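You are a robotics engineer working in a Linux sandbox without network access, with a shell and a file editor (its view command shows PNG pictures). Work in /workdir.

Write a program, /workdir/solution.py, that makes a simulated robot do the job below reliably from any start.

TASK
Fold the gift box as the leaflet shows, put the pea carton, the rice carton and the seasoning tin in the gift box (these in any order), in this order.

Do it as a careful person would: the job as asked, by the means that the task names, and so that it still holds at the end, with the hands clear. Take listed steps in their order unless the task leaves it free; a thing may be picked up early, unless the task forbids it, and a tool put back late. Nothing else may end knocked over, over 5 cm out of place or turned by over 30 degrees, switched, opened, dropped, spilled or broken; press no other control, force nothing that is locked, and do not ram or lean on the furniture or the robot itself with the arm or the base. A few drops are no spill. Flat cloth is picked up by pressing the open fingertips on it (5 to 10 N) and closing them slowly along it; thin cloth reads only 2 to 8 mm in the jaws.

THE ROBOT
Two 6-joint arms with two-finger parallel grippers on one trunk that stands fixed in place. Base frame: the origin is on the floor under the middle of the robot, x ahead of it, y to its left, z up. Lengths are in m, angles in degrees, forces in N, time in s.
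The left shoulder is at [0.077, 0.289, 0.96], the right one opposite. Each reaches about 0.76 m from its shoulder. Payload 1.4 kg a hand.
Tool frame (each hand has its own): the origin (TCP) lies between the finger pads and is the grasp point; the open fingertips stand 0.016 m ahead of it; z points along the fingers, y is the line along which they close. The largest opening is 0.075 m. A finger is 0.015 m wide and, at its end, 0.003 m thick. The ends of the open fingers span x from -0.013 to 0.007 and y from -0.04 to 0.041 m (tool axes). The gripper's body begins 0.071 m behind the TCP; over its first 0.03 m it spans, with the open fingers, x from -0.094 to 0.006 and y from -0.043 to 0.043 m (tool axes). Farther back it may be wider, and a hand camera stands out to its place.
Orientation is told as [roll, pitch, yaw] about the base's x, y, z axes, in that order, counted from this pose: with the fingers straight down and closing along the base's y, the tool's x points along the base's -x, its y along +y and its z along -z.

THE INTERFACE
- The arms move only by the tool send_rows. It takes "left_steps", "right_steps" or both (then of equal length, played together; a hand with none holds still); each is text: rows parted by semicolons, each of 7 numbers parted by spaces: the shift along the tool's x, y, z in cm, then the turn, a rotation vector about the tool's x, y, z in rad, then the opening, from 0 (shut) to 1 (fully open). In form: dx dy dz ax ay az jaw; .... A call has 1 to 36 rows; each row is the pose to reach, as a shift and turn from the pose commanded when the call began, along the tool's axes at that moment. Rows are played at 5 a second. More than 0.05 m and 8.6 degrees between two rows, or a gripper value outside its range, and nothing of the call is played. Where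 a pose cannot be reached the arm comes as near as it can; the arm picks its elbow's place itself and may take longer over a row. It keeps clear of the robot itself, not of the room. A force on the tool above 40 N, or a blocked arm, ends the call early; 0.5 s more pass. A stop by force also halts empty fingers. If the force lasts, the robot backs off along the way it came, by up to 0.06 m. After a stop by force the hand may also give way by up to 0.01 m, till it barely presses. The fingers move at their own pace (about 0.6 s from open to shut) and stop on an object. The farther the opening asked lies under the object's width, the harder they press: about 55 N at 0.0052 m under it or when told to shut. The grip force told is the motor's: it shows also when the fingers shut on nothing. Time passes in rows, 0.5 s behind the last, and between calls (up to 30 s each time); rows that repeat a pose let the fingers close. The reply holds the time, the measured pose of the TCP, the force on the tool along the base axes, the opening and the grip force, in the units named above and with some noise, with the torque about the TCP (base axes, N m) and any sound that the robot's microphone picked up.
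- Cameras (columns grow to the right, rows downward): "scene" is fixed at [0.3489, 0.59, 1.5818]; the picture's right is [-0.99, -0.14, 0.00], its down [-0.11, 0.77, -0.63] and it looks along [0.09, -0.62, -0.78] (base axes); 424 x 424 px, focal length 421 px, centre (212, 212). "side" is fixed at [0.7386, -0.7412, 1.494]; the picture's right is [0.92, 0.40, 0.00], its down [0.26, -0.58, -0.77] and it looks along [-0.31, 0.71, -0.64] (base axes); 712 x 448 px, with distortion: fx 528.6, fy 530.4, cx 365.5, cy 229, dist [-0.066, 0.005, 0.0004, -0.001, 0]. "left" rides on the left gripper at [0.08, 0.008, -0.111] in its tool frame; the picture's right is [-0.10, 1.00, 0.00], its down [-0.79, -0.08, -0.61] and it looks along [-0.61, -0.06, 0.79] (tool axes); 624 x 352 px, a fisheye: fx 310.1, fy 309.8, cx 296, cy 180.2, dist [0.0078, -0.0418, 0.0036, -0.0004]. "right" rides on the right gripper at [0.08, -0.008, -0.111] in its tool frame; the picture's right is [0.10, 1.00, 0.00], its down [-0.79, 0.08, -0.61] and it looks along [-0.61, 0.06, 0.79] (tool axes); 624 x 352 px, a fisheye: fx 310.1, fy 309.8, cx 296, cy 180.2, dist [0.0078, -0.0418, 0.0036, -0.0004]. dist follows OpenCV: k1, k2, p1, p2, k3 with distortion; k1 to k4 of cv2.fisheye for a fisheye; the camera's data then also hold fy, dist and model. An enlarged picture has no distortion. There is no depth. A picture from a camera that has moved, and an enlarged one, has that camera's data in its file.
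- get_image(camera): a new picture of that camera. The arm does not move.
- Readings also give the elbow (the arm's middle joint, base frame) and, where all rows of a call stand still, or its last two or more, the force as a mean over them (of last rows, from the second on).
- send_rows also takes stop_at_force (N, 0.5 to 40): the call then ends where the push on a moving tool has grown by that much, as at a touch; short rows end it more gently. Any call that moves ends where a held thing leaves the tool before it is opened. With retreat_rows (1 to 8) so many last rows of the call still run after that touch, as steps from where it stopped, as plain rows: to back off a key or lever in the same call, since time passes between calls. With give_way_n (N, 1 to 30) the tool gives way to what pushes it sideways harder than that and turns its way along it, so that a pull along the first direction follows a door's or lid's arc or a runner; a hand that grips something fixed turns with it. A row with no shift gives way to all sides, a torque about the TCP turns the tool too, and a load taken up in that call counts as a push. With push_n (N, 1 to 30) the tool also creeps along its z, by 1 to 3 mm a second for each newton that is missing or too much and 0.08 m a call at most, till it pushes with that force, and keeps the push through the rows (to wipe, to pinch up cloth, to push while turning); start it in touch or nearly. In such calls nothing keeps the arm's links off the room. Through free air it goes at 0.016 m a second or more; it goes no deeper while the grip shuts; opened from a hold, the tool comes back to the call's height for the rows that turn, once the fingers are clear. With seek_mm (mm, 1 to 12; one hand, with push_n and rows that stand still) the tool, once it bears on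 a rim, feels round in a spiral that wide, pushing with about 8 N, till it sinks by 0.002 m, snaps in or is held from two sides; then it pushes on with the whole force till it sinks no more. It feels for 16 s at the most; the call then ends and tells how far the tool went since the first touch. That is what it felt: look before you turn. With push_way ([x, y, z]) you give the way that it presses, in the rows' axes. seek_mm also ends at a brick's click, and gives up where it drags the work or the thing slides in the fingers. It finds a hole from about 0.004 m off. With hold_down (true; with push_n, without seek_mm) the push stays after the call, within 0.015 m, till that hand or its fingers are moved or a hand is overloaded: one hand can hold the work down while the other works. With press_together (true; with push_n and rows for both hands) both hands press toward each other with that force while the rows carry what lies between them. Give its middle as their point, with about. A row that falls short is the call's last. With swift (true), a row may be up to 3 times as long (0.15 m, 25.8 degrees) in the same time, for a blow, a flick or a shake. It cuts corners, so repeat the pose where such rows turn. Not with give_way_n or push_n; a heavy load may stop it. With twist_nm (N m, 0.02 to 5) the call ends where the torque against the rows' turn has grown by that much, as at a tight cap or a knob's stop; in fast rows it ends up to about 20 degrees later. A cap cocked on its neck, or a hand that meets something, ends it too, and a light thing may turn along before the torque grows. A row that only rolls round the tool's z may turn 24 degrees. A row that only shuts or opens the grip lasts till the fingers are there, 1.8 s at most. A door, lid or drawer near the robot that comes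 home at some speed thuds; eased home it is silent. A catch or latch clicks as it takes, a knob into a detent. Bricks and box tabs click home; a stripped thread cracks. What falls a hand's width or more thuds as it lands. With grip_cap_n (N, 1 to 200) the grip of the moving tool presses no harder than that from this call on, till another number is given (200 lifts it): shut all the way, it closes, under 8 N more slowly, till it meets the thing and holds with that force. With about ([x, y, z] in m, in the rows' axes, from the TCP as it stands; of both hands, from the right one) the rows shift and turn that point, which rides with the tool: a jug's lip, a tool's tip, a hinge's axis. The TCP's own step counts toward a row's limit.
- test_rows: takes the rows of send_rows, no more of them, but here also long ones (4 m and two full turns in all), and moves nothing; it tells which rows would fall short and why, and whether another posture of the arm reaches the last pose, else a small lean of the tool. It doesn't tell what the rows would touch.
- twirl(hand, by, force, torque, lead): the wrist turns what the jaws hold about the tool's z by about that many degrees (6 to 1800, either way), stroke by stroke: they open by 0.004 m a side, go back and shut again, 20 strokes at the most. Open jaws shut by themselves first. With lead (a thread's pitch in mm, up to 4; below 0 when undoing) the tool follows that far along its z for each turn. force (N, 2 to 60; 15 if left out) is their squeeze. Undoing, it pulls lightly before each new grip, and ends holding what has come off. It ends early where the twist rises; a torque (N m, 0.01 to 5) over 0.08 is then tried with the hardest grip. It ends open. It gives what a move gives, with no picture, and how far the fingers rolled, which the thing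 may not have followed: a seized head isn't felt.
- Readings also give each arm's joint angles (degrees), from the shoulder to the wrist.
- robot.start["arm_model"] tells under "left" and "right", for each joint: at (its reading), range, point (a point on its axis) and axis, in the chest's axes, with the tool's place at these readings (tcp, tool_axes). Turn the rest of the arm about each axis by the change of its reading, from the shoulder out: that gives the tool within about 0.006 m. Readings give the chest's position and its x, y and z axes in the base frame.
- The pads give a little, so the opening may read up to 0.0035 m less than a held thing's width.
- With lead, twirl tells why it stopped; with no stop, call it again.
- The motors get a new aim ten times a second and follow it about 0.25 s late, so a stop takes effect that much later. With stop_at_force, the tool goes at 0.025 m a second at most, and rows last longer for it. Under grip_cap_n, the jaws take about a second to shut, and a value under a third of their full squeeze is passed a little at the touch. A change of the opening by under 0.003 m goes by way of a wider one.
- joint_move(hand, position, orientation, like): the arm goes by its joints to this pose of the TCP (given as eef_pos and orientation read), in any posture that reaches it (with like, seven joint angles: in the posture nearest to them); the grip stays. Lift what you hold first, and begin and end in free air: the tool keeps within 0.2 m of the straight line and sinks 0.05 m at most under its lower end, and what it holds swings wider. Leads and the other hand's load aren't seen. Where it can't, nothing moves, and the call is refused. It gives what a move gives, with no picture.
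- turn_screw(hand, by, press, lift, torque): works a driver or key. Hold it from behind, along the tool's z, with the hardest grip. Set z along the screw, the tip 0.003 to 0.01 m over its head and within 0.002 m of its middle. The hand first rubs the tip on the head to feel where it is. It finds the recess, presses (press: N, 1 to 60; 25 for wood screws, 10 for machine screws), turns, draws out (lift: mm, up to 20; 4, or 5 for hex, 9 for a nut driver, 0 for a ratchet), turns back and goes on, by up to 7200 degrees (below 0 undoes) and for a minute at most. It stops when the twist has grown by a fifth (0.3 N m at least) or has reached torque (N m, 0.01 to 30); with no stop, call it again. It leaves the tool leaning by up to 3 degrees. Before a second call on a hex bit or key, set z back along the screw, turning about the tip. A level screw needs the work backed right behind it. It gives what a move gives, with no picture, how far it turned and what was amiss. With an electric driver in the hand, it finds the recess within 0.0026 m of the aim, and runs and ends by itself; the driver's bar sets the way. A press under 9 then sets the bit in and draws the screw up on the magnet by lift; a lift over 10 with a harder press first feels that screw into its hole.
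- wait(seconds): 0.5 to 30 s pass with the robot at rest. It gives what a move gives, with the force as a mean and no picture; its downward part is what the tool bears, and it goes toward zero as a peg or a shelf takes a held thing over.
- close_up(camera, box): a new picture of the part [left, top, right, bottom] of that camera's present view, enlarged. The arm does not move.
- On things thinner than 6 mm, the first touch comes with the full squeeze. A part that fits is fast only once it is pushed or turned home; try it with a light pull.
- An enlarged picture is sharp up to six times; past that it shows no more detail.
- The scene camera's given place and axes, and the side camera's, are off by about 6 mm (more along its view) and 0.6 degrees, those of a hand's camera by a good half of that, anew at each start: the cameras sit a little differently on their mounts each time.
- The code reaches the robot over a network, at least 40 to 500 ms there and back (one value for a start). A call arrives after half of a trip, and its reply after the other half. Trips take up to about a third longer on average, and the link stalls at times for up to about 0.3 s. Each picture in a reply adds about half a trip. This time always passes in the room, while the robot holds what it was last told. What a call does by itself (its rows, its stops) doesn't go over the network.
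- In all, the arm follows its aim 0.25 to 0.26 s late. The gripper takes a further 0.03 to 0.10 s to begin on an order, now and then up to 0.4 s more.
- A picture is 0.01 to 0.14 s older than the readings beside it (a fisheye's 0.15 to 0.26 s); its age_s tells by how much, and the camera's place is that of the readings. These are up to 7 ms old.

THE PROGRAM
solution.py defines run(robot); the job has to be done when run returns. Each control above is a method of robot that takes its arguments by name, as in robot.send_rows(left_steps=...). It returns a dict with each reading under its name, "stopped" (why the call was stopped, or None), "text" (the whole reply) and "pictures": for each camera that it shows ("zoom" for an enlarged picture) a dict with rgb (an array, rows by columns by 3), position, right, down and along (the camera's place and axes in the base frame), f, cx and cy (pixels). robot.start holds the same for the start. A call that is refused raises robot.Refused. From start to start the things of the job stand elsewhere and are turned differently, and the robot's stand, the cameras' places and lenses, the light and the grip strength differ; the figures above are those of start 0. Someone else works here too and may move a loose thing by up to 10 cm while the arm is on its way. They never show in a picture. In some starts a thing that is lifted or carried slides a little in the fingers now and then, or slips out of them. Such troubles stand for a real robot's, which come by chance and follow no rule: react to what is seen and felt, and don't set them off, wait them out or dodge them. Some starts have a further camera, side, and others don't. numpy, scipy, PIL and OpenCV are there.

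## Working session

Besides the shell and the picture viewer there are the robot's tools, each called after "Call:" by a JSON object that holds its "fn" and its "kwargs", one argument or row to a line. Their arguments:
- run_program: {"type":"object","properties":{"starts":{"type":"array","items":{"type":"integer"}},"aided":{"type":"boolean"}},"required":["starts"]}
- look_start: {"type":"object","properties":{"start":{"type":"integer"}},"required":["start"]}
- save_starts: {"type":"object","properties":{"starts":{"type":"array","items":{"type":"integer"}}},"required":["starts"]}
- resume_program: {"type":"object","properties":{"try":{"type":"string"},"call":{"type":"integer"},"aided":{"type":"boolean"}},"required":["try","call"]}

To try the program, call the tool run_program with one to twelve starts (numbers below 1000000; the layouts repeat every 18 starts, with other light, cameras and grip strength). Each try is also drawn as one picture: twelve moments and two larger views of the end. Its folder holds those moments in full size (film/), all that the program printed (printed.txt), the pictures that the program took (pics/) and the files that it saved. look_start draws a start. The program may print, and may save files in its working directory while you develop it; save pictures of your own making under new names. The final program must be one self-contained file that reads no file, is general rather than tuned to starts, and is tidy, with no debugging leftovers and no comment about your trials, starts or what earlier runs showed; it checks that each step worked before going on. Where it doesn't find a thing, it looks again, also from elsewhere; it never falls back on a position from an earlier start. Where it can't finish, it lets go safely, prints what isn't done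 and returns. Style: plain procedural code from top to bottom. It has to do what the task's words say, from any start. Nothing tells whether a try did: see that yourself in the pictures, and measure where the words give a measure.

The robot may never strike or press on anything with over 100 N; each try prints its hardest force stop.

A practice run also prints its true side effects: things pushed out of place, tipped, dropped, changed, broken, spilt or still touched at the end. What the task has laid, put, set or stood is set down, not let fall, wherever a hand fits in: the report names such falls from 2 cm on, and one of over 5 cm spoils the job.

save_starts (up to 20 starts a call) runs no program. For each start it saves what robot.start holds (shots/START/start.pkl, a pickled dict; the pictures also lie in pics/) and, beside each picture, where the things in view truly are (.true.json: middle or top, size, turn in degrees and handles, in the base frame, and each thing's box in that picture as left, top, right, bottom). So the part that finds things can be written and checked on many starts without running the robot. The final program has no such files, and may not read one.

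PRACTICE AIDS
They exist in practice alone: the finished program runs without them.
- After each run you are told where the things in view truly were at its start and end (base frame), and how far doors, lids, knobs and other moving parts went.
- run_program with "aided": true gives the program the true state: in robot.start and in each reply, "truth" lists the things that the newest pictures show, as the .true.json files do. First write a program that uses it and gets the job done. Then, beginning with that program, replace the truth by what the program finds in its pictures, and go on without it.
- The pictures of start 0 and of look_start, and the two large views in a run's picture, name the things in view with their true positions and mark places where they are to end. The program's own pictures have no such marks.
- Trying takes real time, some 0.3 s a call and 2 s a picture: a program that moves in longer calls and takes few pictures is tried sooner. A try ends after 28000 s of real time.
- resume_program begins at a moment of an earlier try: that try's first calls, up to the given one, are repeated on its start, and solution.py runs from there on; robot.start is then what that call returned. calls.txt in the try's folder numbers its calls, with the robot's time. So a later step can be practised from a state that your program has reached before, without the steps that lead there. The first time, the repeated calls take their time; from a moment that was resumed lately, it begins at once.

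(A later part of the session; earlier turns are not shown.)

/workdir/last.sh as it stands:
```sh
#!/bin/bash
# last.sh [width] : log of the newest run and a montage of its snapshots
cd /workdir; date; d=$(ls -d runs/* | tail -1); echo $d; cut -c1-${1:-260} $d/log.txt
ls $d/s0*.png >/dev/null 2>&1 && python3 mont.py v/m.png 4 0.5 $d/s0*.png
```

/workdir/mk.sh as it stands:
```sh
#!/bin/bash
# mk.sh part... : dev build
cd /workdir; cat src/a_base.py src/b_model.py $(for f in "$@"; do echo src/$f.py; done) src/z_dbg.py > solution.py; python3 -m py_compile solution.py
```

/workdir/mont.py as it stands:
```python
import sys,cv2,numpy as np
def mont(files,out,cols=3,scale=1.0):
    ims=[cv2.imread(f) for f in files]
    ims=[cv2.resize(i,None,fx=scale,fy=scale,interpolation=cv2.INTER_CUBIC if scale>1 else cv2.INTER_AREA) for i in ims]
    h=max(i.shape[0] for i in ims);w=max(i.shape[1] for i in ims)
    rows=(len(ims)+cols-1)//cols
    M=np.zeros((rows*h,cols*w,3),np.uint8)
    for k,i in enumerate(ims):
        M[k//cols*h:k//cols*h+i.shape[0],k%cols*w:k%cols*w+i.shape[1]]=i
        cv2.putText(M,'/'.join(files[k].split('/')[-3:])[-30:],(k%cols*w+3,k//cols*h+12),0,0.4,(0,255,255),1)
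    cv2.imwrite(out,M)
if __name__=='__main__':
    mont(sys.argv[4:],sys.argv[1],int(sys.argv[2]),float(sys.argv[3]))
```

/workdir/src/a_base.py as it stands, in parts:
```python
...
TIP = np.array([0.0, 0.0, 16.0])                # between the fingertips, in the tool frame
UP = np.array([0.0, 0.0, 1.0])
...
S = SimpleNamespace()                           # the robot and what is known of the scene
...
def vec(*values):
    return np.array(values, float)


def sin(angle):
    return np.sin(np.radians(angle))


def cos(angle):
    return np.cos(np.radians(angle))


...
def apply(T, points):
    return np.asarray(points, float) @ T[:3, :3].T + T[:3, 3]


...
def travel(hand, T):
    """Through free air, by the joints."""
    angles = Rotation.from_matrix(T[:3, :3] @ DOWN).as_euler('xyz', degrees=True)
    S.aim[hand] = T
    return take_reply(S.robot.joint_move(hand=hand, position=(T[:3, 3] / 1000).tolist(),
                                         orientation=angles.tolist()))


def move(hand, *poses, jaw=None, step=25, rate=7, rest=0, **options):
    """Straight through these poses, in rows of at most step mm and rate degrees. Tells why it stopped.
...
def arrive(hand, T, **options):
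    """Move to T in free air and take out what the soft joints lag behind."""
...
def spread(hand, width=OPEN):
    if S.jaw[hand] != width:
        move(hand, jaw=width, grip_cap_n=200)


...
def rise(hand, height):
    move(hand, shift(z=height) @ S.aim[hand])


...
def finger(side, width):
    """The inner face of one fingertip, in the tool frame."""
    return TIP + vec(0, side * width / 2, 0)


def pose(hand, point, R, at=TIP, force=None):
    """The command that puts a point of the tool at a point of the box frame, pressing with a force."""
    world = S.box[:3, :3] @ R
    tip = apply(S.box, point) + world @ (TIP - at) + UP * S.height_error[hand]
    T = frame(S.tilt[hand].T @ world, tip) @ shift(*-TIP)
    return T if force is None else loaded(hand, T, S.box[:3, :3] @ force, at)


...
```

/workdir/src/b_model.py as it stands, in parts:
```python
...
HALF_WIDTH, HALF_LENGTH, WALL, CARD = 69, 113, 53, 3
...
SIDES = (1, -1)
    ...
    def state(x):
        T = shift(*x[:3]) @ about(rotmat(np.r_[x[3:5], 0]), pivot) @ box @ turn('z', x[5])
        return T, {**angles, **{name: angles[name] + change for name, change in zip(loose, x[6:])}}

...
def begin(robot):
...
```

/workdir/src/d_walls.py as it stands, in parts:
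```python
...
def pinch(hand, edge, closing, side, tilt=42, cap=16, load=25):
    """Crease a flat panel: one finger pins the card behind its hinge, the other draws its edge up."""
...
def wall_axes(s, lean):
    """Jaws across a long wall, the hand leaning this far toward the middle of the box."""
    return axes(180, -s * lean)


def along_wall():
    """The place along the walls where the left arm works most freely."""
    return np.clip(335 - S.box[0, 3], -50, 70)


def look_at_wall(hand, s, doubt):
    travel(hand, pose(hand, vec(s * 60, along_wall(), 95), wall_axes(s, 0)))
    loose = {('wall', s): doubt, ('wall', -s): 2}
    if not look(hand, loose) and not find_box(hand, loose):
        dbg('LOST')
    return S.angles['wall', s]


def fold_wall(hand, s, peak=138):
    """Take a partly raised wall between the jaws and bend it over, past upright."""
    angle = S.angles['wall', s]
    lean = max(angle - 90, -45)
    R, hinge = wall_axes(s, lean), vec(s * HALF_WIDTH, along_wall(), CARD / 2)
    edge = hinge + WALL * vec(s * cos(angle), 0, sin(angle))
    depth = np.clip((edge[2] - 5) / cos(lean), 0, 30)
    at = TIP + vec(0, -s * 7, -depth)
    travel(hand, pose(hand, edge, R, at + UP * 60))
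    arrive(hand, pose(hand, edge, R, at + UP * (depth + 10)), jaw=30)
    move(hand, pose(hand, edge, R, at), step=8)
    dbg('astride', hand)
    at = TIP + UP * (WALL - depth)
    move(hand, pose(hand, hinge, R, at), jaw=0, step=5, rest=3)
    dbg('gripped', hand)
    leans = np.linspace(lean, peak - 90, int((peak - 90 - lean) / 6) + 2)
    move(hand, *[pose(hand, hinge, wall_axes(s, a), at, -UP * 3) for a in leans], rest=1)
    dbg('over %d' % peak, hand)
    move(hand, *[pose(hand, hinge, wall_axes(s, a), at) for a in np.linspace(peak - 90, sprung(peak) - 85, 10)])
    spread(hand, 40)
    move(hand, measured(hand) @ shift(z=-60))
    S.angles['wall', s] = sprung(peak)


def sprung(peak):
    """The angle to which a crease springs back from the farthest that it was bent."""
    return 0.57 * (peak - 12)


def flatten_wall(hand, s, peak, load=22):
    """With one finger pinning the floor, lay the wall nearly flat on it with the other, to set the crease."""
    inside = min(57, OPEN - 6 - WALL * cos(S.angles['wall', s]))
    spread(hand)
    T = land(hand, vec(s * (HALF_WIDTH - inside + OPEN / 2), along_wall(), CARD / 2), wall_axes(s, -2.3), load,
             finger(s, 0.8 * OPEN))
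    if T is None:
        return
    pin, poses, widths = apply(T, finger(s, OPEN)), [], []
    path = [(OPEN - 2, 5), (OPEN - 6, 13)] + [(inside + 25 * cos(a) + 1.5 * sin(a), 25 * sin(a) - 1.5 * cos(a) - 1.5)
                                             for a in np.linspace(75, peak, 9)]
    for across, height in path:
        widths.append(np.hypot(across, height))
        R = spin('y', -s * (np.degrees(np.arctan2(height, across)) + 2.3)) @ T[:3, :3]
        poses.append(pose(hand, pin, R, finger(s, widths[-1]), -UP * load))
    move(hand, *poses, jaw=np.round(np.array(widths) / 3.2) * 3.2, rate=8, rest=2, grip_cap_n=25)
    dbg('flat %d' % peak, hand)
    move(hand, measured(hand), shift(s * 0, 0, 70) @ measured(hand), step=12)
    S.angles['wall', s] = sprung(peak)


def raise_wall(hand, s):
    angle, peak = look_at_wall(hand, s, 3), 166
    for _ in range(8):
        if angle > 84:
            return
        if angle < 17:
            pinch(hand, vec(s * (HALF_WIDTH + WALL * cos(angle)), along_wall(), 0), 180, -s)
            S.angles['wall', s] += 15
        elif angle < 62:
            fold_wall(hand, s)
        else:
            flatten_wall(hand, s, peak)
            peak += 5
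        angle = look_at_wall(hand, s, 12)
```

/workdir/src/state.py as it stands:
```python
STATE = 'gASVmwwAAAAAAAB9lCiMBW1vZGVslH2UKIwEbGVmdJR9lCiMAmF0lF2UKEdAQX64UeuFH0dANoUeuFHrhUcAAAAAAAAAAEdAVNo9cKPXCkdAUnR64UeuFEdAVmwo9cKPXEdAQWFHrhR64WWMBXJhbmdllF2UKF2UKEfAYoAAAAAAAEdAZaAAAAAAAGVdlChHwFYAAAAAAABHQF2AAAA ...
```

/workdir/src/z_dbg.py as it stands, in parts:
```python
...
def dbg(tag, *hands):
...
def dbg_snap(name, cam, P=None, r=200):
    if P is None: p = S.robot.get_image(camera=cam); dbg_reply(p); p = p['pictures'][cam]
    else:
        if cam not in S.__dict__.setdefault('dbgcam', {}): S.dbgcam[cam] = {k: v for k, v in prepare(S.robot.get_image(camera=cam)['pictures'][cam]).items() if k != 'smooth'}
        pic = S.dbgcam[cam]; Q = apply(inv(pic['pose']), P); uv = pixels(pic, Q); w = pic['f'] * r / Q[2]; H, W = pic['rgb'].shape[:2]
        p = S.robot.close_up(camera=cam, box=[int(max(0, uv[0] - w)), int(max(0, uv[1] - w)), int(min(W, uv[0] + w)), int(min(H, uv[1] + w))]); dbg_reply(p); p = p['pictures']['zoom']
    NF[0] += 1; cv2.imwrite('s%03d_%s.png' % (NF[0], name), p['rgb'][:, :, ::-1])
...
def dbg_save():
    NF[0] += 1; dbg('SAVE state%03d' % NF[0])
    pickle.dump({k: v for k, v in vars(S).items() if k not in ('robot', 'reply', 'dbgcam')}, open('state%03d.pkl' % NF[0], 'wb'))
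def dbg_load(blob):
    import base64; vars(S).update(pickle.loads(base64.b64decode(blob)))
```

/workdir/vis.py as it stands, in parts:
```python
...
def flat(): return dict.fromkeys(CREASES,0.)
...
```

Call:
{"fn": "resume_program", "kwargs": {
  "try": "027_start14",
  "call": 222,
  "aided": true
}}

```text
start 14: the program ran to its end; ended at 375 s after 32 calls; force stops 0; side effects: gift back is still touched; picture: runs/030_start14/film.png
truly, at the start (base frame, m): gift box middle [0.41, 0.142, 0.741], turned -94.0 degrees; pea carton middle [0.53, -0.313, 0.772], turned -153.0 degrees; gift box inside top [0.414, 0.142, 0.743], turned -94.0 degrees; rice carton middle [0.492, -0.238, 0.772], turned -153.0 degrees; seasoning tin middle [0.615, -0.223, 0.772], turned 117.0 degrees; gift box front wall middle [0.314, 0.149, 0.741], turned to 0.0 degrees (shut 90.0, open 0.0); gift box right front ear middle [0.306, 0.008, 0.741], turned to 0.0 degrees (shut 90.0, open 0.0); gift box right outer wall middle [0.401, 0.003, 0.741], turned to 0.0 degrees (shut 90.0, open 0.0); gift box right wall top middle [0.399, -0.027, 0.741], turned to 0.0 degrees (shut 90.0, open 0.0); gift box right inner wall middle [0.397, -0.056, 0.741], turned to 0.0 degrees (shut 90.0, open 0.0); gift box back wall middle [0.505, 0.136, 0.741], turned to 0.0 degrees (shut 90.0, open 0.0); gift box right back ear middle [0.495, -0.004, 0.741], turned to 0.0 degrees (shut 90.0, open 0.0); gift box left front ear middle [0.325, 0.289, 0.741], turned to 0.0 degrees (shut 90.0, open 0.0); gift box left outer wall middle [0.419, 0.282, 0.741], turned to 0.0 degrees (shut 90.0, open 0.0); gift box left wall top middle [0.421, 0.312, 0.741], turned to 0.0 degrees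 (shut 90.0, open 0.0); gift box left back ear middle [0.513, 0.277, 0.741], turned to 0.0 degrees (shut 90.0, open 0.0)
truly, at the end (base frame, m): gift box middle [0.349, 0.224, 0.742], turned -101.0 degrees; pea carton middle [0.53, -0.313, 0.772], turned -153.0 degrees; gift box inside top [0.353, 0.224, 0.743], turned -101.0 degrees; rice carton middle [0.492, -0.238, 0.772], turned -153.0 degrees; seasoning tin middle [0.615, -0.223, 0.772], turned 117.0 degrees; gift box left inner wall middle [0.373, 0.347, 0.803], turned to 69.7 degrees (shut 90.0, open 0.0); gift box right back ear middle [0.39, 0.073, 0.767], turned to -1.0 degrees (shut 90.0, open 0.0); gift box back wall middle [0.417, 0.211, 0.768], turned to 88.9 degrees (shut 90.0, open 0.0); gift box left wall top middle [0.378, 0.368, 0.787], turned to 28.4 degrees (shut 90.0, open 0.0); gift box left front ear middle [0.328, 0.344, 0.773], turned to 84.6 degrees (shut 90.0, open 0.0); gift box left outer wall middle [0.374, 0.352, 0.762], turned to 51.6 degrees (shut 90.0, open 0.0); gift box right outer wall middle [0.322, 0.087, 0.742], turned to 0.5 degrees (shut 90.0, open 0.0); gift box left back ear middle [0.409, 0.327, 0.767], turned to 86.5 degrees (shut 90.0, open 0.0); gift box right wall top middle [0.316, 0.058, 0.742], turned to -0.0 degrees (shut 90.0, open 0.0); gift box right inner wall middle [0.31, 0.029, 0.742], turned to 0.0 degrees (shut 90.0, open 0.0); gift box right front ear middle [0.248, 0.101, 0.766], turned to -1.0 degrees (shut 90.0, open 0.0)
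truly, parts that move: gift box front wall turns from 90 (shut) to 0 (open) degrees: 0 at the start, 0 to 83 on the way, 82.6 at the end; gift box right front ear turns from 90 (shut) to 0 (open) degrees: 0 at the start, -1.1 to 0 on the way, -1 at the end; gift box right outer wall turns from 90 (shut) to 0 (open) degrees: 0 at the start, 0 to 0.5 on the way, 0.5 at the end; gift box right wall top turns from 90 (shut) to 0 (open) degrees: 0 at the start, 0 to 0 on the way, -0 at the end; gift box right inner wall turns from 90 (shut) to 0 (open) degrees: 0 at the start, 0 to 0 on the way, 0 at the end; gift box back wall turns from 90 (shut) to 0 (open) degrees: 0 at the start, 0 to 90.4 on the way, 88.9 at the end; gift box right back ear turns from 90 (shut) to 0 (open) degrees: 0 at the start, -1 to 0 on the way, -1 at the end; gift box left front ear turns from 90 (shut) to 0 (open) degrees: 0 at the start, 0 to 97.8 on the way, 84.6 at the end
```

```bash
cd /workdir && ./last.sh
```

```text
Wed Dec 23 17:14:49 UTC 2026
runs/030_start14
 339 fit1 155/1 d[ 6.1  2.6 -3.3  0.2  1.8  2.4] sd[1.8 1.4 1.7] w+ 90~1(90) w- 79~1()
 343 behind | l tip [ -0.7 252.7  14.7] lean -41.6 F [-1.  1.  0.] o0.0 g39 | r tip [ 68.2 -73.5  26.9] lean 0.3 F [-0.  1.  8.] o2.0 g51 | box [349, 230, 742] h79 t0 e-+=85 e++=79 w+=90
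 346 lifted | l tip [ -0.8 252.7  14.7] lean -41.6 F [-0. -0.  0.] o0.0 g39 | r tip [ 75.9 -78.4  65.7] lean 17.7 F [ 0. -2. -1.] o2.0 g51 | box [347, 225, 770] h79 t11 e-+=85 e++=79 w+=63
 348 under | l tip [ -0.5 207.4   7.6] lean -40.7 F [ 2.  5. -1.] o0.0 g38 | r tip [ 75.8 -81.5  65. ] lean 18.0 F [-1. -2. -1.] o2.0 g52 | box [347, 221, 768] h79 t11 e-+=84 e++=79 w+=62
 350 lowered | l tip [ -0.6 207.9   5.9] lean -40.4 F [ 0.  2. -1.] o0.0 g39 | r tip [ 69.5 -78.8  26.9] lean 1.7 F [-0. -3. 10.] o2.0 g52 | box [349, 224, 742] h79 t0 e-+=84 e++=79 E+=9 i+=5 t+=6 w+=89
 352 roll [188.2  27.4  42.    0. ] | l tip [  0.3 201.6  22.5] lean -39.7 F [ 0.  4. -1.] o0.0 g39 | box [349, 224, 742] h79 t0 e-+=84 e++=79 E+=14 i+=8 t+=9 w+=89
 353 roll [173.6  42.4  40.    0. ] | l tip [  0.4 190.9  37. ] lean -37.1 F [-0.  5. -0.] o0.0 g39 | box [349, 224, 741] h79 t0 e-+=84 e++=79 E+=19 i+=14 t+=15 w+=89
 354 roll [158.   53.6  35.    0. ] | l tip [  0.  173.5  48.3] lean -32.3 F [-0.  5. -0.] o0.0 g39 | box [349, 224, 741] h79 t0 e-+=84 e++=80 E+=22 i+=14 t+=33 w+=88
 356 roll [136.9  65.8  25.    0. ] | l tip [  3.3 150.6  63.1] lean -22.5 F [0. 3. 1.] o0.0 g39 | box [349, 224, 741] h79 t0 e-+=84 e++=86 E+=47 i+=7 t+=27 w+=88
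 357 roll [113.  70.  15.   0.] | l tip [  4.  123.2  70. ] lean -13.4 F [2. 2. 1.] o0.0 g39 | box [349, 224, 741] h79 t0 e-+=85 e++=88 E+=72 i+=4 t+=21 w+=89
 358 roll [103  73  15   0] | l tip [  3.8 111.6  71.9] lean -13.4 F [1. 3. 1.] o0.0 g39 | box [349, 224, 741] h79 t0 e-+=87 e++=89 E+=82 i+=3 t+=19 w-=77 w+=89
 359 roll [93 74 20  0] | l tip [  2.3 100.3  74.5] lean -17.7 F [0. 0. 1.] o0.0 g38 | box [349, 224, 741] h79 t0 e-+=92 e++=90 E+=90 i+=3 t+=19 w-=77 w+=89
 360 roll [84 72 20  0] | l tip [ 3.2 97.4 72.5] lean -17.7 F [-0.  3.  2.] o0.0 g39 | box [349, 224, 741] h79 t0 e-+=92 e++=90 E+=90 i+=5 t+=26 w-=77 w+=89
 362 roll [82 68 25 55] | l tip [  3.  107.8  63.8] lean -24.4 F [-1.  0.  4.] o55.4 g0 | box [349, 224, 741] h79 t0 e-+=95 e++=90 E+=90 i+=12 t+=43 w-=77 w+=89
 363 roll [80 55 20 55] | l tip [  4.1 103.7  55.6] lean -21.5 F [2. 1. 7.] o55.7 g1 | box [349, 224, 741] h79 t0 e-+=98 e++=90 E+=90 i+=15 t+=59 w-=78 w+=89
 364 roll [80 40 10 50] | l tip [  4.4 100.8  50.2] lean -12.0 F [2. 1. 7.] o49.6 g1 | box [349, 224, 741] h79 t0 e-+=96 e++=90 E+=90 i+=47 t+=51 w-=78 w+=89
 366 roll [88 28  0 38] | l tip [  4.  100.8  42.3] lean -2.2 F [ 0. -0.  8.] o37.7 g1 | box [349, 224, 741] h79 t0 e-+=93 e++=90 E+=90 i+=80 t+=48 w-=80 w+=89
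   !! ['stopped in row 1 (left hand): the held thing left the tool; the commanded pose is now the measured one']
 368 roll [98 22  0 20] | l tip [ 3.6 98.5 40. ] lean -2.4 F [-1. -0.  1.] o20.3 g2 | box [349, 224, 741] h79 t0 e-+=89 e++=90 E+=89 i+=102 t+=45 w-=81 w+=89
 369 roll [109.5  20.    0.    0. ] | l tip [  3.6 104.1  37.8] lean -0.9 F [-0. -3. 13.] o8.4 g52 | box [349, 224, 742] h79 t0 e-+=90 e++=90 E+=91 i+=124 t+=52 w-=82 w+=89
 371 squeezed | l tip [  3.6 104.2  37.7] lean -0.8 F [-0. -3. 12.] o8.1 g52 | box [349, 224, 742] h79 t0 e-+=90 e++=90 E+=91 i+=124 t+=53 w-=83 w+=89
 374 rolled | l tip [ -2.7 105.8 103.7] lean -0.9 F [ 1.  1. -0.] o50.2 g0 | box [349, 224, 742] h79 t0 e-+=85 e++=86 E+=52 i+=70 t+=28 w-?83 w+=89
```

```bash
cd /workdir && python3 mont.py v/m.png 3 0.75 runs/030_start14/s0*.png
```

```text
(no output)
```

View /workdir/v/m.png

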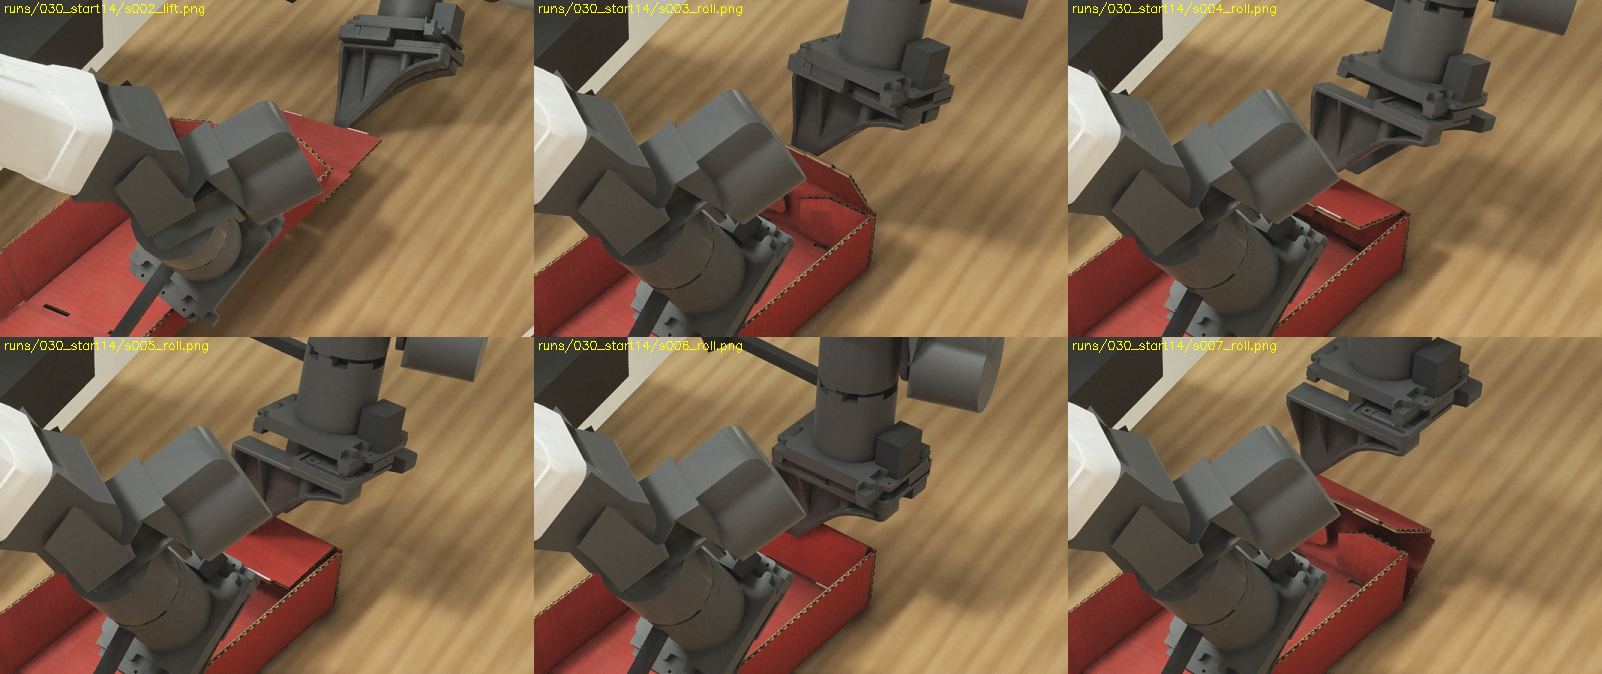

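```bash
cd /workdir
cat > st.sh <<'EOF'
#!/bin/bash
# st.sh state.pkl|fit.pkl -> src/state.py holding STATE
python3 - "$1" <<'PY'
import sys,pickle,base64
d=pickle.load(open(sys.argv[1],'rb'))
if 'pic' in d: d=d['S']
d.pop('dbgcam',None)
open('/workdir/src/state.py','w').write("STATE = '%s'\n"%base64.b64encode(pickle.dumps(d)).decode())
PY
EOF
python3 - <<'EOF'
import re
s=open('/workdir/src/d_walls.py').read()
a=s.index('def fold_wall'); b=s.index('def sprung'); c=s.index('def flatten_wall')
new='''def fold_wall(hand, s, peak):
    """Take a partly raised wall between the jaws, bend it inward and press it nearly flat."""
    angle, depth, steepest, gap = S.angles['wall', s], 17, 48, 20
    lean, radius = max(angle - 90, -45), WALL - depth
    R, hinge = wall_axes(s, lean), vec(s * HALF_WIDTH, along_wall(), CARD / 2)
    on_wall = lambda a, r, out=0: hinge + vec(s * (r * cos(a) + out * sin(a)), 0, r * sin(a) - out * cos(a))
    edge, at = on_wall(angle, WALL), TIP + vec(0, -s * 7, -depth)
    travel(hand, pose(hand, edge, R, at + UP * 60))
    arrive(hand, pose(hand, edge, R, at + UP * (depth + 10)), jaw=30)
    move(hand, pose(hand, edge, R, at), step=8)
    dbg('astride', hand)
    move(hand, pose(hand, on_wall(90 + lean, radius), R), jaw=0, step=5, rest=3)
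    dbg('gripped', hand)
    move(hand, *[pose(hand, on_wall(90 + a, radius), wall_axes(s, a), force=-UP * np.interp(a, [0, steepest], [3, 14]))
                 for a in np.linspace(lean, steepest, int((steepest - lean) / 6) + 2)])
    dbg('over', hand)
    # The outer finger presses on; the inner one slips past the edge and stops on the floor.
    last = np.degrees(np.arcsin((on_wall(peak, radius, CARD / 2)[2] - CARD) / (gap + 3)))
    widths = np.minimum(gap, 4 * np.arange(2, 8))
    stages = zip(np.linspace(90 + steepest, peak, 7)[1:], np.linspace(steepest, last, 7)[1:], widths, np.linspace(15, 22, 6))
    move(hand, *[pose(hand, on_wall(a, radius, CARD / 2), wall_axes(s, tilt), finger(-s, width), -UP * load)
                 for a, tilt, width, load in stages], jaw=widths, rate=8.5, rest=3)
    dbg('flat %d last %.1f' % (peak, last), hand); dbg_snap('flat', 'side', apply(S.box, hinge), 130)
    stages = zip(np.linspace(peak, 95, 8), np.linspace(last, 0, 8), np.linspace(14, 0, 8))
    move(hand, *[pose(hand, on_wall(a, radius, CARD / 2), wall_axes(s, tilt), finger(-s, gap), -UP * load)
                 for a, tilt, load in stages], pose(hand, on_wall(90, radius), wall_axes(s, 0)),
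         pose(hand, on_wall(90, 90), wall_axes(s, 0)))
    S.angles['wall', s] = sprung(peak)


'''
s=s[:a]+new+s[b:c]+'''def raise_wall(hand, s):
    angle, peak = look_at_wall(hand, s, 3), 166
    for _ in range(5):
        if angle > 85:
            return
        if angle < 17:
            pinch(hand, vec(s * (HALF_WIDTH + WALL * cos(angle)), along_wall(), 0), 180, -s)
            S.angles['wall', s] += 18
        else:
            fold_wall(hand, s, peak)
            peak += 3
        angle = look_at_wall(hand, s, 12)
'''
open('/workdir/src/d_walls.py','w').write(s)
EOF
./st.sh runs/027_start14/fit007.pkl; awk '$2>58 && $2<68' runs/027_start14/calls.txt
cat > src/x3.py <<'EOF'


def run(robot):
    begin(robot); dbg_load(STATE)
    h = 'left'
    for s in SIDES:
        raise_wall(h, s)
    dbg_save()
EOF
sed -i 's/look_at_wall(hand, s, 3), 166/look_at_wall(hand, s, 8), 166/' src/d_walls.py
./mk.sh c_drag d_walls e_ends state x3
```

```text
40 58.1 s send_rows
41 59.2 s send_rows
42 61.8 s send_rows
43 62.9 s joint_move
44 63.1 s get_image
45 64.7 s joint_move
46 65.7 s send_rows
47 66.6 s send_rows
```

Call:
{"fn": "resume_program", "kwargs": {
  "try": "027_start14",
  "call": 43,
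  "aided": true
}}

```text
start 14: the program ran to its end; ended at 237 s after 114 calls; force stops 0; side effects: none; picture: runs/031_start14/film.png
truly, at the start (base frame, m): gift box middle [0.41, 0.142, 0.741], turned -94.0 degrees; pea carton middle [0.53, -0.313, 0.772], turned -153.0 degrees; gift box inside top [0.414, 0.142, 0.743], turned -94.0 degrees; rice carton middle [0.492, -0.238, 0.772], turned -153.0 degrees; seasoning tin middle [0.615, -0.223, 0.772], turned 117.0 degrees; gift box front wall middle [0.314, 0.149, 0.741], turned to 0.0 degrees (shut 90.0, open 0.0); gift box right front ear middle [0.306, 0.008, 0.741], turned to 0.0 degrees (shut 90.0, open 0.0); gift box right outer wall middle [0.401, 0.003, 0.741], turned to 0.0 degrees (shut 90.0, open 0.0); gift box right wall top middle [0.399, -0.027, 0.741], turned to 0.0 degrees (shut 90.0, open 0.0); gift box right inner wall middle [0.397, -0.056, 0.741], turned to 0.0 degrees (shut 90.0, open 0.0); gift box back wall middle [0.505, 0.136, 0.741], turned to 0.0 degrees (shut 90.0, open 0.0); gift box right back ear middle [0.495, -0.004, 0.741], turned to 0.0 degrees (shut 90.0, open 0.0); gift box left front ear middle [0.325, 0.289, 0.741], turned to 0.0 degrees (shut 90.0, open 0.0); gift box left outer wall middle [0.419, 0.282, 0.741], turned to 0.0 degrees (shut 90.0, open 0.0); gift box left wall top middle [0.421, 0.312, 0.741], turned to 0.0 degrees (shut 90.0, open 0.0); gift box left back ear middle [0.513, 0.277, 0.741], turned to 0.0 degrees (shut 90.0, open 0.0)
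truly, at the end (base frame, m): gift box middle [0.251, 0.288, 0.742], turned -174.0 degrees; pea carton middle [0.53, -0.313, 0.772], turned -153.0 degrees; gift box inside top [0.251, 0.284, 0.743], turned -174.0 degrees; rice carton middle [0.492, -0.238, 0.772], turned -153.0 degrees; seasoning tin middle [0.615, -0.223, 0.772], turned 117.0 degrees; gift box front wall middle [0.244, 0.361, 0.768], turned to 80.8 degrees (shut 90.0, open 0.0); gift box left front ear middle [0.384, 0.375, 0.766], turned to -1.2 degrees (shut 90.0, open 0.0); gift box left outer wall middle [0.39, 0.302, 0.742], turned to 0.1 degrees (shut 90.0, open 0.0); gift box left wall top middle [0.42, 0.304, 0.742], turned to 0.0 degrees (shut 90.0, open 0.0); gift box back wall middle [0.258, 0.214, 0.768], turned to 78.8 degrees (shut 90.0, open 0.0); gift box left inner wall middle [0.449, 0.307, 0.742], turned to -0.0 degrees (shut 90.0, open 0.0); gift box left back ear middle [0.398, 0.228, 0.766], turned to -1.0 degrees (shut 90.0, open 0.0); gift box right front ear middle [0.104, 0.347, 0.766], turned to -1.2 degrees (shut 90.0, open 0.0); gift box right outer wall middle [0.112, 0.274, 0.741], turned to -0.1 degrees (shut 90.0, open 0.0); gift box right back ear middle [0.118, 0.2, 0.766], turned to -1.0 degrees (shut 90.0, open 0.0); maple board middle [0.554, -0.254, 0.745], turned 117.0 degrees
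truly, parts that move: gift box front wall turns from 90 (shut) to 0 (open) degrees: 0 at the start, 0 to 138 on the way, 80.8 at the end; gift box right front ear turns from 90 (shut) to 0 (open) degrees: 0 at the start, -4.6 to 0.2 on the way, -1.2 at the end; gift box right outer wall turns from 90 (shut) to 0 (open) degrees: 0 at the start, -0.1 to 0.4 on the way, -0.1 at the end; gift box right wall top turns from 90 (shut) to 0 (open) degrees: 0 at the start, -0.1 to 0 on the way, -0.1 at the end; gift box right inner wall turns from 90 (shut) to 0 (open) degrees: 0 at the start, 0 to 0 on the way, -0 at the end; gift box back wall turns from 90 (shut) to 0 (open) degrees: 0 at the start, 0 to 141 on the way, 78.8 at the end; gift box right back ear turns from 90 (shut) to 0 (open) degrees: 0 at the start, -9.4 to 0.4 on the way, -1 at the end; gift box left front ear turns from 90 (shut) to 0 (open) degrees: 0 at the start, -4.6 to 0.8 on the way, -1.2 at the end
```

```bash
cd /workdir && ./last.sh
```

```text
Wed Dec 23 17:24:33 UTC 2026
runs/031_start14
  64 fit1 116/11 d[0.3 0.6 3.8 0.  0.3 0. ] sd[1.7 1.3 1.1] w+ 17~3(20) w- -0~2(0)
  70 land2 | l tip [87.5 58.2 -2.5] lean 2.2 F [ 0.  1. 25.] o74.8 g0 | box [275, 321, 741] h10 t0 w+=20
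  76 pinch | l tip [87.2 58.2  1.5] lean 2.4 F [ 1.  2. 25.] o65.8 g13 | box [275, 318, 741] h10 t0 w+=20
  78    tilt | l tip [69.5 61.4 21.9] lean -36.6 F [ 1.  0. 28.] o50.8 g8 | box [275, 322, 741] h10 t0 w+=69
  83 fit2 116/11 d[-2.2  4.3  3.4  0.3 -0.2  0.6] sd[1.8 1.6 1.1] w+ 31~2(34) w- -0~2(-0)
  88 astride | l tip [98.5 58.1 20.6] lean 45.1 F [1. 1. 0.] o30.7 g0 | box [274, 324, 742] h10 t0 w+=34
  90 gripped | l tip [94.3 58.8 25.8] lean 45.4 F [ 1.  0. -1.] o2.0 g52 | box [273, 327, 743] h11 t1 w+=43
  94 over | l tip [27.5 68.1 27.8] lean -44.8 F [-6. -1. 18.] o2.0 g52 | box [273, 329, 741] h9 t0 e++=-2 w+=137
  97 flat 166 last 22.1 | l tip [34.1 65.3  8.2] lean -25.1 F [ 2.  1. 17.] o20.9 g5 | box [273, 329, 741] h9 t0 e+-=-4 e++=-4 w+=138
 101 fit4 97/3 d[-10.   15.7  -0.3   0.9   0.2  -0.1] sd[2.  2.4 2.6] w+ 79~2(74) w- -1~1(1)
 106 astride | l tip [71.5 71.  41.3] lean 11.1 F [ 0. -1. -0.] o29.9 g0 | box [266, 346, 742] h10 t0 w+=74
 108 gripped | l tip [72.1 70.2 40.5] lean 11.6 F [-2. -1.  1.] o2.0 g52 | box [265, 348, 742] h11 t0 w+=77
 110 over | l tip [32.5 74.8 27.9] lean -45.9 F [-5. -1. 16.] o2.0 g52 | box [268, 337, 741] h10 t0 e+-=-2 e++=-2 w+=138
 113 flat 169 last 17.3 | l tip [37.4 73.  10.7] lean -21.2 F [ 3.  1. 20.] o20.9 g5 | box [268, 337, 741] h10 t0 e+-=-9 e++=-9 w+=141
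 117 fit6 94/4 d[-4.4 12.3 -1.1  0.1 -0.2  0.6] sd[2.  2.3 2.5] w+ 83~2(80) w- -1~1(1)
 122 astride | l tip [68.1 70.9 40.7] lean 7.3 F [ 1. -0.  1.] o29.9 g0 | box [261, 356, 742] h11 t0 w+=80
 124 gripped | l tip [71.9 70.3 40. ] lean 7.7 F [-1. -1.  2.] o2.0 g52 | box [260, 357, 742] h11 t0 w+=81
 126 over | l tip [28.7 73.5 27.1] lean -45.0 F [-5. -2. 17.] o2.0 g52 | box [262, 356, 741] h10 t0 e++=-2 w+=137
 129 flat 172 last 12.5 | l tip [40.5 71.1  5.9] lean -17.3 F [ 3.  1. 18.] o21.2 g4 | box [262, 356, 741] h10 t0 e+-=-4 e++=-4 w+=136
 133 fit8 96/4 d[-4.  11.  -0.4  0.5  0.1  2.2] sd[2.1 2.5 2.6] w+ 83~2(79) w- -1~2(1)
 138 astride | l tip [67.7 70.8 39.9] lean 7.0 F [0. 1. 0.] o30.4 g0 | box [257, 368, 741] h13 t0 w+=79
 140 gripped | l tip [70.3 69.9 39.7] lean 7.3 F [-2. -2.  1.] o2.0 g52 | box [256, 369, 742] h13 t0 w+=81
 142 over | l tip [26.3 73.2 27. ] lean -44.9 F [-7. -4. 18.] o2.0 g52 | box [258, 370, 742] h12 t0 w+=136
 145 flat 175 last 7.8 | l tip [44.3 70.8  4.6] lean -12.7 F [ 5.  1. 16.] o21.2 g7 | box [258, 371, 741] h12 t0 w+=107
 150 fit10 93/13 d[-4.6 14.1  0.2  0.2 -0.3 -0.2] sd[2.2 2.9 2.7] w+ 83~2(79) w- -2~2(1)
 151 fit11 106/0 d[ 0.7  7.   2.9  0.9 -0.3 -0. ] sd[1.5 1.5 1.5] w- -1~3(1) w+ 81~1(79)
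 159 land2 | l tip [-91.5  69.2  -3.4] lean -2.3 F [-1.  1. 24.] o74.8 g1 | box [252, 380, 741] h13 t0 w+=79
 165 pinch | l tip [-91.7  69.4   1.5] lean -2.3 F [-2.  2. 24.] o73.4 g13 | box [252, 380, 741] h13 t0 w+=79
 167    tilt | l tip [-73.6  66.   18.6] lean 36.0 F [-2. -1. 22.] o64.1 g6 | box [252, 380, 741] h13 t0 w-=56 w+=79
 171 fit12 81/1 d[ 1.5 -2.1  3.7 -0.4 -0.5 -0.1] sd[2.6 3.2 1.7] w- 21~4(23) w+ 81~2(79)
 177 astride | l tip [-101.9   69.1   12.7] lean -44.8 F [-1.  1. -1.] o29.9 g0 | box [253, 378, 741] h12 t0 w-=23 w+=79
 179 gripped | l tip [-91.8  67.9  29.8] lean -46.4 F [-1.  0.  1.] o2.0 g52 | box [253, 371, 746] h13 t4 w-=38 w+=79
 183 over | l tip [-33.9  59.6  12.6] lean 44.1 F [-0. -4. 11.] o2.0 g52 | box [250, 365, 741] h13 t0 w-=136 w+=79
 186 flat 166 last 22.1 | l tip [-32.8  63.    3.3] lean 23.9 F [-2.  0. 14.] o20.6 g5 | box [251, 365, 741] h13 t0 e--=-3 e-+=-3 w-=137 w+=79
 190 fit14 93/3 d[ -3.4 -23.7   0.2  -0.5  -0.   -1.4] sd[1.6 2.5 2. ] w- 74~2(74) w+ 80~1(79)
 194 astride | l tip [-73.5  71.6  39.5] lean -15.6 F [ 0.  1. -0.] o29.6 g0 | box [251, 352, 742] h11 t0 w-=74 w+=79
 196 gripped | l tip [-76.1  70.9  38.3] lean -15.7 F [ 2. -1.  2.] o2.0 g52 | box [251, 345, 742] h11 t0 w-=74 w+=79
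 199 over | l tip [-29.5  65.   17.7] lean 44.0 F [ 2. -2. 13.] o2.0 g52 | box [252, 344, 741] h11 t0 w-=136 w+=79
 202 flat 169 last 17.3 | l tip [-35.1  68.    4.3] lean 20.2 F [-1.  1. 16.] o20.3 g4 | box [252, 346, 741] h11 t0 e--=-5 e-+=-5 w-=138 w+=79
 206 fit16 97/4 d[ -0.1 -19.5  -0.2  -0.2   0.1  -1.9] sd[1.8 2.1 2.1] w- 78~2(77) w+ 80~1(79)
 211 astride | l tip [-71.6  70.9  40.7] lean -11.6 F [ 0. -0. -0.] o29.6 g0 | box [251, 334, 742] h10 t0 w-=77 w+=79
 212 gripped | l tip [-74.5  69.3  38.5] lean -12.1 F [ 1. -1.  1.] o2.0 g52 | box [251, 328, 742] h9 t0 w-=78 w+=79
 215 over | l tip [-31.6  62.7  17.4] lean 44.0 F [ 3. -1. 13.] o2.0 g52 | box [251, 328, 741] h9 t0 w-=136 w+=79
 218 flat 172 last 12.5 | l tip [-38.5  66.6   2.7] lean 16.7 F [-2.  1. 16.] o20.9 g3 | box [252, 328, 741] h9 t0 e--=-4 e-+=-4 w-=137 w+=79
 222 fit18 82/11 d[ -4.1 -17.9   3.2  -0.7  -0.2  -0.6] sd[4.7 3.6 3.1] w- 82~4(78) w+ 80~1(79)
 227 astride | l tip [-69.6  70.5  39.4] lean -7.4 F [-1.  1.  1.] o30.2 g0 | box [252, 313, 742] h9 t0 w-=78 w+=79
 228 gripped | l tip [-70.7  69.8  39.2] lean -7.8 F [-0. -0.  2.] o2.0 g52 | box [252, 310, 742] h9 t0 w-=81 w+=79
 231 over | l tip [-28.2  63.4  17.7] lean 43.6 F [ 4. -1. 14.] o2.0 g52 | box [253, 309, 741] h9 t0 w-=135 w+=79
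 234 flat 175 last 7.8 | l tip [-36.6  67.6   3.2] lean 12.2 F [-2.  1. 18.] o20.6 g6 | box [253, 309, 742] h9 t0 e--=-2 e-+=-2 w-=135 w+=79
   !! ['stopped in row 4 (left hand): the held thing left the tool; the commanded pose is now the measured one']
 236 fit20 84/0 d[  1.7 -32.   -2.3   0.4  -0.   -2.5] sd[3.1 1.5 2.3] w- 94~11(81) w+ 80~1(79)
 236 SAVE state021
```

```bash
cd /workdir && python3 - <<'EOF'
s=open('/workdir/src/d_walls.py').read()
a=s.index('def fold_wall'); b=s.index('def sprung')
new='''def fold_wall(hand, s, steepest, peak):
    """Take a partly raised wall between the jaws, bend it inward and press it nearly flat."""
    angle, depth = S.angles['wall', s], 15
    lean, radius = max(angle - 90, -45), WALL - depth
    R, hinge = wall_axes(s, lean), vec(s * HALF_WIDTH, along_wall(), CARD / 2)
    on_wall = lambda a, r: hinge + r * vec(s * cos(a), 0, sin(a))
    edge, at = on_wall(angle, WALL), TIP + vec(0, -s * 7, -depth)
    travel(hand, pose(hand, edge, R, at + UP * 60))
    arrive(hand, pose(hand, edge, R, at + UP * (depth + 10)), jaw=30)
    move(hand, pose(hand, edge, R, at), step=8)
    dbg('astride', hand)
    move(hand, pose(hand, on_wall(90 + lean, radius), R), jaw=0, step=5, rest=3)
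    dbg('gripped', hand)
    move(hand, *[pose(hand, on_wall(90 + a, radius), wall_axes(s, a), force=-UP * np.interp(a, [0, steepest], [3, 8]))
                 for a in np.linspace(lean, steepest, int((steepest - lean) / 6) + 2)])
    dbg('over', hand)
    R = wall_axes(s, steepest)
    for a, load in zip(np.linspace(90 + steepest, peak, 4), (12, 16, 20, 24)):
        move(hand, pose(hand, on_wall(a, radius), R, force=load * vec(-0.1 * s, 0, -1)), step=8, grip_cap_n=8)
        dbg('flat %d' % load, hand)
    dbg_snap('flat', 'side', apply(S.box, hinge), 130)
    move(hand, pose(hand, on_wall(90 + steepest, radius), R, force=-UP * 8), step=10, grip_cap_n=200)
    dbg('back', hand)
    move(hand, *[pose(hand, on_wall(90 + a, radius), wall_axes(s, a), force=-UP * a / 7) for a in np.linspace(steepest, 0, 9)])
    spread(hand, 30)
    rise(hand, 60)
    S.angles['wall', s] = sprung(peak)


'''
s=s[:a]+new+s[b:]
open('/workdir/src/d_walls.py','w').write(s)
EOF
cat > src/x3.py <<'EOF'


def run(robot):
    begin(robot); dbg_load(STATE)
    h = 'left'
    look_at_wall(h, 1, 8)
    fold_wall(h, 1, 58, 167)
    look_at_wall(h, 1, 8)
EOF
./mk.sh c_drag d_walls e_ends state x3
```

```text
(no output)
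```

Call:
{"fn": "resume_program", "kwargs": {
  "try": "027_start14",
  "call": 43,
  "aided": true
}}

```text
start 14: the program ran to its end; ended at 90 s after 20 calls; force stops 0; side effects: none; picture: runs/032_start14/film.png
truly, at the start (base frame, m): gift box middle [0.41, 0.142, 0.741], turned -94.0 degrees; pea carton middle [0.53, -0.313, 0.772], turned -153.0 degrees; gift box inside top [0.414, 0.142, 0.743], turned -94.0 degrees; rice carton middle [0.492, -0.238, 0.772], turned -153.0 degrees; seasoning tin middle [0.615, -0.223, 0.772], turned 117.0 degrees; gift box front wall middle [0.314, 0.149, 0.741], turned to 0.0 degrees (shut 90.0, open 0.0); gift box right front ear middle [0.306, 0.008, 0.741], turned to 0.0 degrees (shut 90.0, open 0.0); gift box right outer wall middle [0.401, 0.003, 0.741], turned to 0.0 degrees (shut 90.0, open 0.0); gift box right wall top middle [0.399, -0.027, 0.741], turned to 0.0 degrees (shut 90.0, open 0.0); gift box right inner wall middle [0.397, -0.056, 0.741], turned to 0.0 degrees (shut 90.0, open 0.0); gift box back wall middle [0.505, 0.136, 0.741], turned to 0.0 degrees (shut 90.0, open 0.0); gift box right back ear middle [0.495, -0.004, 0.741], turned to 0.0 degrees (shut 90.0, open 0.0); gift box left front ear middle [0.325, 0.289, 0.741], turned to 0.0 degrees (shut 90.0, open 0.0); gift box left outer wall middle [0.419, 0.282, 0.741], turned to 0.0 degrees (shut 90.0, open 0.0); gift box left wall top middle [0.421, 0.312, 0.741], turned to 0.0 degrees (shut 90.0, open 0.0); gift box left back ear middle [0.513, 0.277, 0.741], turned to 0.0 degrees (shut 90.0, open 0.0)
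truly, at the end (base frame, m): gift box middle [0.274, 0.312, 0.741], turned -170.0 degrees; pea carton middle [0.53, -0.313, 0.772], turned -153.0 degrees; gift box inside top [0.275, 0.308, 0.743], turned -170.0 degrees; rice carton middle [0.492, -0.238, 0.772], turned -153.0 degrees; seasoning tin middle [0.615, -0.223, 0.772], turned 117.0 degrees; gift box back wall middle [0.287, 0.243, 0.768], turned to 87.6 degrees (shut 90.0, open 0.0); gift box left back ear middle [0.425, 0.256, 0.766], turned to -20.5 degrees (shut 90.0, open 0.0); gift box left outer wall middle [0.412, 0.336, 0.742], turned to 0.5 degrees (shut 90.0, open 0.0); gift box left wall top middle [0.442, 0.341, 0.742], turned to -0.0 degrees (shut 90.0, open 0.0); gift box left inner wall middle [0.471, 0.346, 0.742], turned to -0.0 degrees (shut 90.0, open 0.0); gift box front wall middle [0.258, 0.406, 0.742], turned to 1.2 degrees (shut 90.0, open 0.0); gift box left front ear middle [0.397, 0.429, 0.742], turned to 0.4 degrees (shut 90.0, open 0.0); gift box right back ear middle [0.151, 0.209, 0.766], turned to -19.4 degrees (shut 90.0, open 0.0); gift box right outer wall middle [0.136, 0.288, 0.742], turned to 0.4 degrees (shut 90.0, open 0.0); gift box right front ear middle [0.119, 0.38, 0.742], turned to 0.1 degrees (shut 90.0, open 0.0); leaflet middle [0.706, 0.181, 0.873], turned -105.0 degrees
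truly, parts that move: gift box front wall turns from 90 (shut) to 0 (open) degrees: 0 at the start, 0 to 1.6 on the way, 1.2 at the end; gift box right front ear turns from 90 (shut) to 0 (open) degrees: 0 at the start, 0 to 0.2 on the way, 0.1 at the end; gift box right outer wall turns from 90 (shut) to 0 (open) degrees: 0 at the start, 0 to 0.4 on the way, 0.4 at the end; gift box right wall top turns from 90 (shut) to 0 (open) degrees: 0 at the start, 0 to 0 on the way, 0 at the end; gift box right inner wall turns from 90 (shut) to 0 (open) degrees: 0 at the start, 0 to 0 on the way, 0 at the end; gift box back wall turns from 90 (shut) to 0 (open) degrees: 0 at the start, 0 to 152.7 on the way, 87.6 at the end; gift box right back ear turns from 90 (shut) to 0 (open) degrees: 0 at the start, -40.6 to 0.4 on the way, -19.4 at the end; gift box left front ear turns from 90 (shut) to 0 (open) degrees: 0 at the start, 0 to 0.4 on the way, 0.4 at the end
```

```bash
cd /workdir && ./last.sh; cut -c1-200 $(ls -d runs/* | tail -1)/moves.txt | sed -n 7,14p
```

```text
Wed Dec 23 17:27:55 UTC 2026
runs/032_start14
  64 fit1 115/11 d[ 0.2  0.8  3.9 -0.1  0.3 -0. ] sd[1.7 1.4 1.1] w+ 17~3(20) w- -0~2(0)
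  69 astride | l tip [105.1  56.3  11.8] lean 44.9 F [1. 0. 0.] o30.2 g0 | box [275, 321, 741] h10 t0 w+=20
  71 gripped | l tip [91.9 56.2 30.6] lean 46.4 F [1. 0. 0.] o2.0 g52 | box [273, 331, 745] h10 t2 w-=2 w+=39
  76 over | l tip [32.3 66.7 27.9] lean -57.0 F [-1. -0. 13.] o2.9 g52 | box [277, 314, 741] h9 t0 e+-=-6 e++=-6 w+=141
  77 flat 12 | l tip [31.2 66.8 25.8] lean -57.1 F [-2. -1. 14.] o3.2 g10 | box [277, 314, 741] h9 t0 e+-=-13 e++=-13 w+=143
  78 flat 16 | l tip [29.1 66.9 22.6] lean -57.0 F [-1.  1. 17.] o2.9 g9 | box [277, 314, 741] h9 t0 e+-=-20 e++=-20 w+=146
  79 flat 20 | l tip [27.2 67.  18.8] lean -57.0 F [ 2.  2. 24.] o3.2 g11 | box [277, 314, 741] h9 t0 e+-=-27 e++=-27 w+=149
  81 flat 24 | l tip [25.9 67.3 14.9] lean -57.0 F [-1.  1. 26.] o3.5 g11 | box [277, 314, 741] h9 t0 e+-=-40 e++=-40 w+=153
  84 back | l tip [30.5 66.1 22.1] lean -57.4 F [-4.  2.  9.] o2.0 g51 | box [277, 314, 741] h9 t0 e+-=-40 e++=-43 w+=149
  90 fit3 94/16 d[-0.1 -8.   0.8 -0.1  0.   0.1] sd[1.8 1.8 1.6] w+ 87~2(88) w- -0~1(1)
 71.0 l at [350.7 227.2 782.6] rpy [43.6 -0.8 10.1] aim-at [ 2.4 -3.3 -1.9] rot [-1.3 -0.7  0.3] F [ 0.2 -0.6  0.5] M [0.18, -0.04, 0.02] o2.0 g52 q [ 27.  53.  88.  68. 124.  46.]
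 75.5 l at [345.4 312.1 776.4] rpy [-59.9  -3.4  10.8] aim-at [ -8.4   7.7 -34.8] rot [ 5.5 -0.8 -3.7] F [-0.5  1.1 13.2] M [0.39, -0.12, -0.02] o2.9 g52 q [-28.  49. 108.  47.  34. -33.]
 76.8 l at [345.3 313.3 774.2] rpy [-60.   -3.4  10.8] aim-at [ -7.7  17.3 -47.7] rot [ 9.9 -2.3 -5.3] F [-1.3  2.  14.5] M [-0.09, -0.09, 0.03] o3.2 g10 q [-29.  50. 108.  48.  34. -34.]
 78.1 l at [345.1 315.3 771.1] rpy [-59.9  -3.5  10.6] aim-at [ -6.8  26.8 -61.9] rot [13.5 -3.6 -6.7] F [ 0.4  0.7 17.3] M [-0.1, -0.02, 0.0] o2.9 g9 q [-29.  50. 108.  48.  34. -34.]
 79.3 l at [344.9 317.2 767.3] rpy [-59.9  -3.2  10.6] aim-at [ -5.4  36.6 -75. ] rot [17.4 -5.3 -8.2] F [ 2.2 -1.4 23.5] M [-0.11, -0.17, 0.01] o3.2 g11 q [-29.  52. 107.  48.  34. -35.]
 81.1 l at [344.9 318.6 763.4] rpy [-59.9  -3.6  10.6] aim-at [ -3.6  47.1 -87.5] rot [21.1 -6.2 -9.5] F [ 1.2  1.1 26.4] M [-0.35, -0.02, -0.01] o3.5 g11 q [-29.  52. 106.  48.  34. -35.]
 84.1 l at [344.5 313.9 770.5] rpy [-60.3  -3.3  10.8] aim-at [ -7.5   5.9 -28.9] rot [ 6.  -0.8 -3.7] F [1.2 4.2 8.7] M [0.07, -0.01, 0.02] o2.0 g51 q [-29.  51. 108.  48.  33. -34.]
 86.8 l at [352.  256.9 800.9] rpy [-4.7 -2.5 10.5] aim-at [-6.   4.8 -5. ] rot [1.6 1.6 0. ] F [1.2 0.  2.1] M [-0.02, 0.18, -0.03] o2.0 g52 q [  4.  24. 119.  34.  86.  14.]
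```

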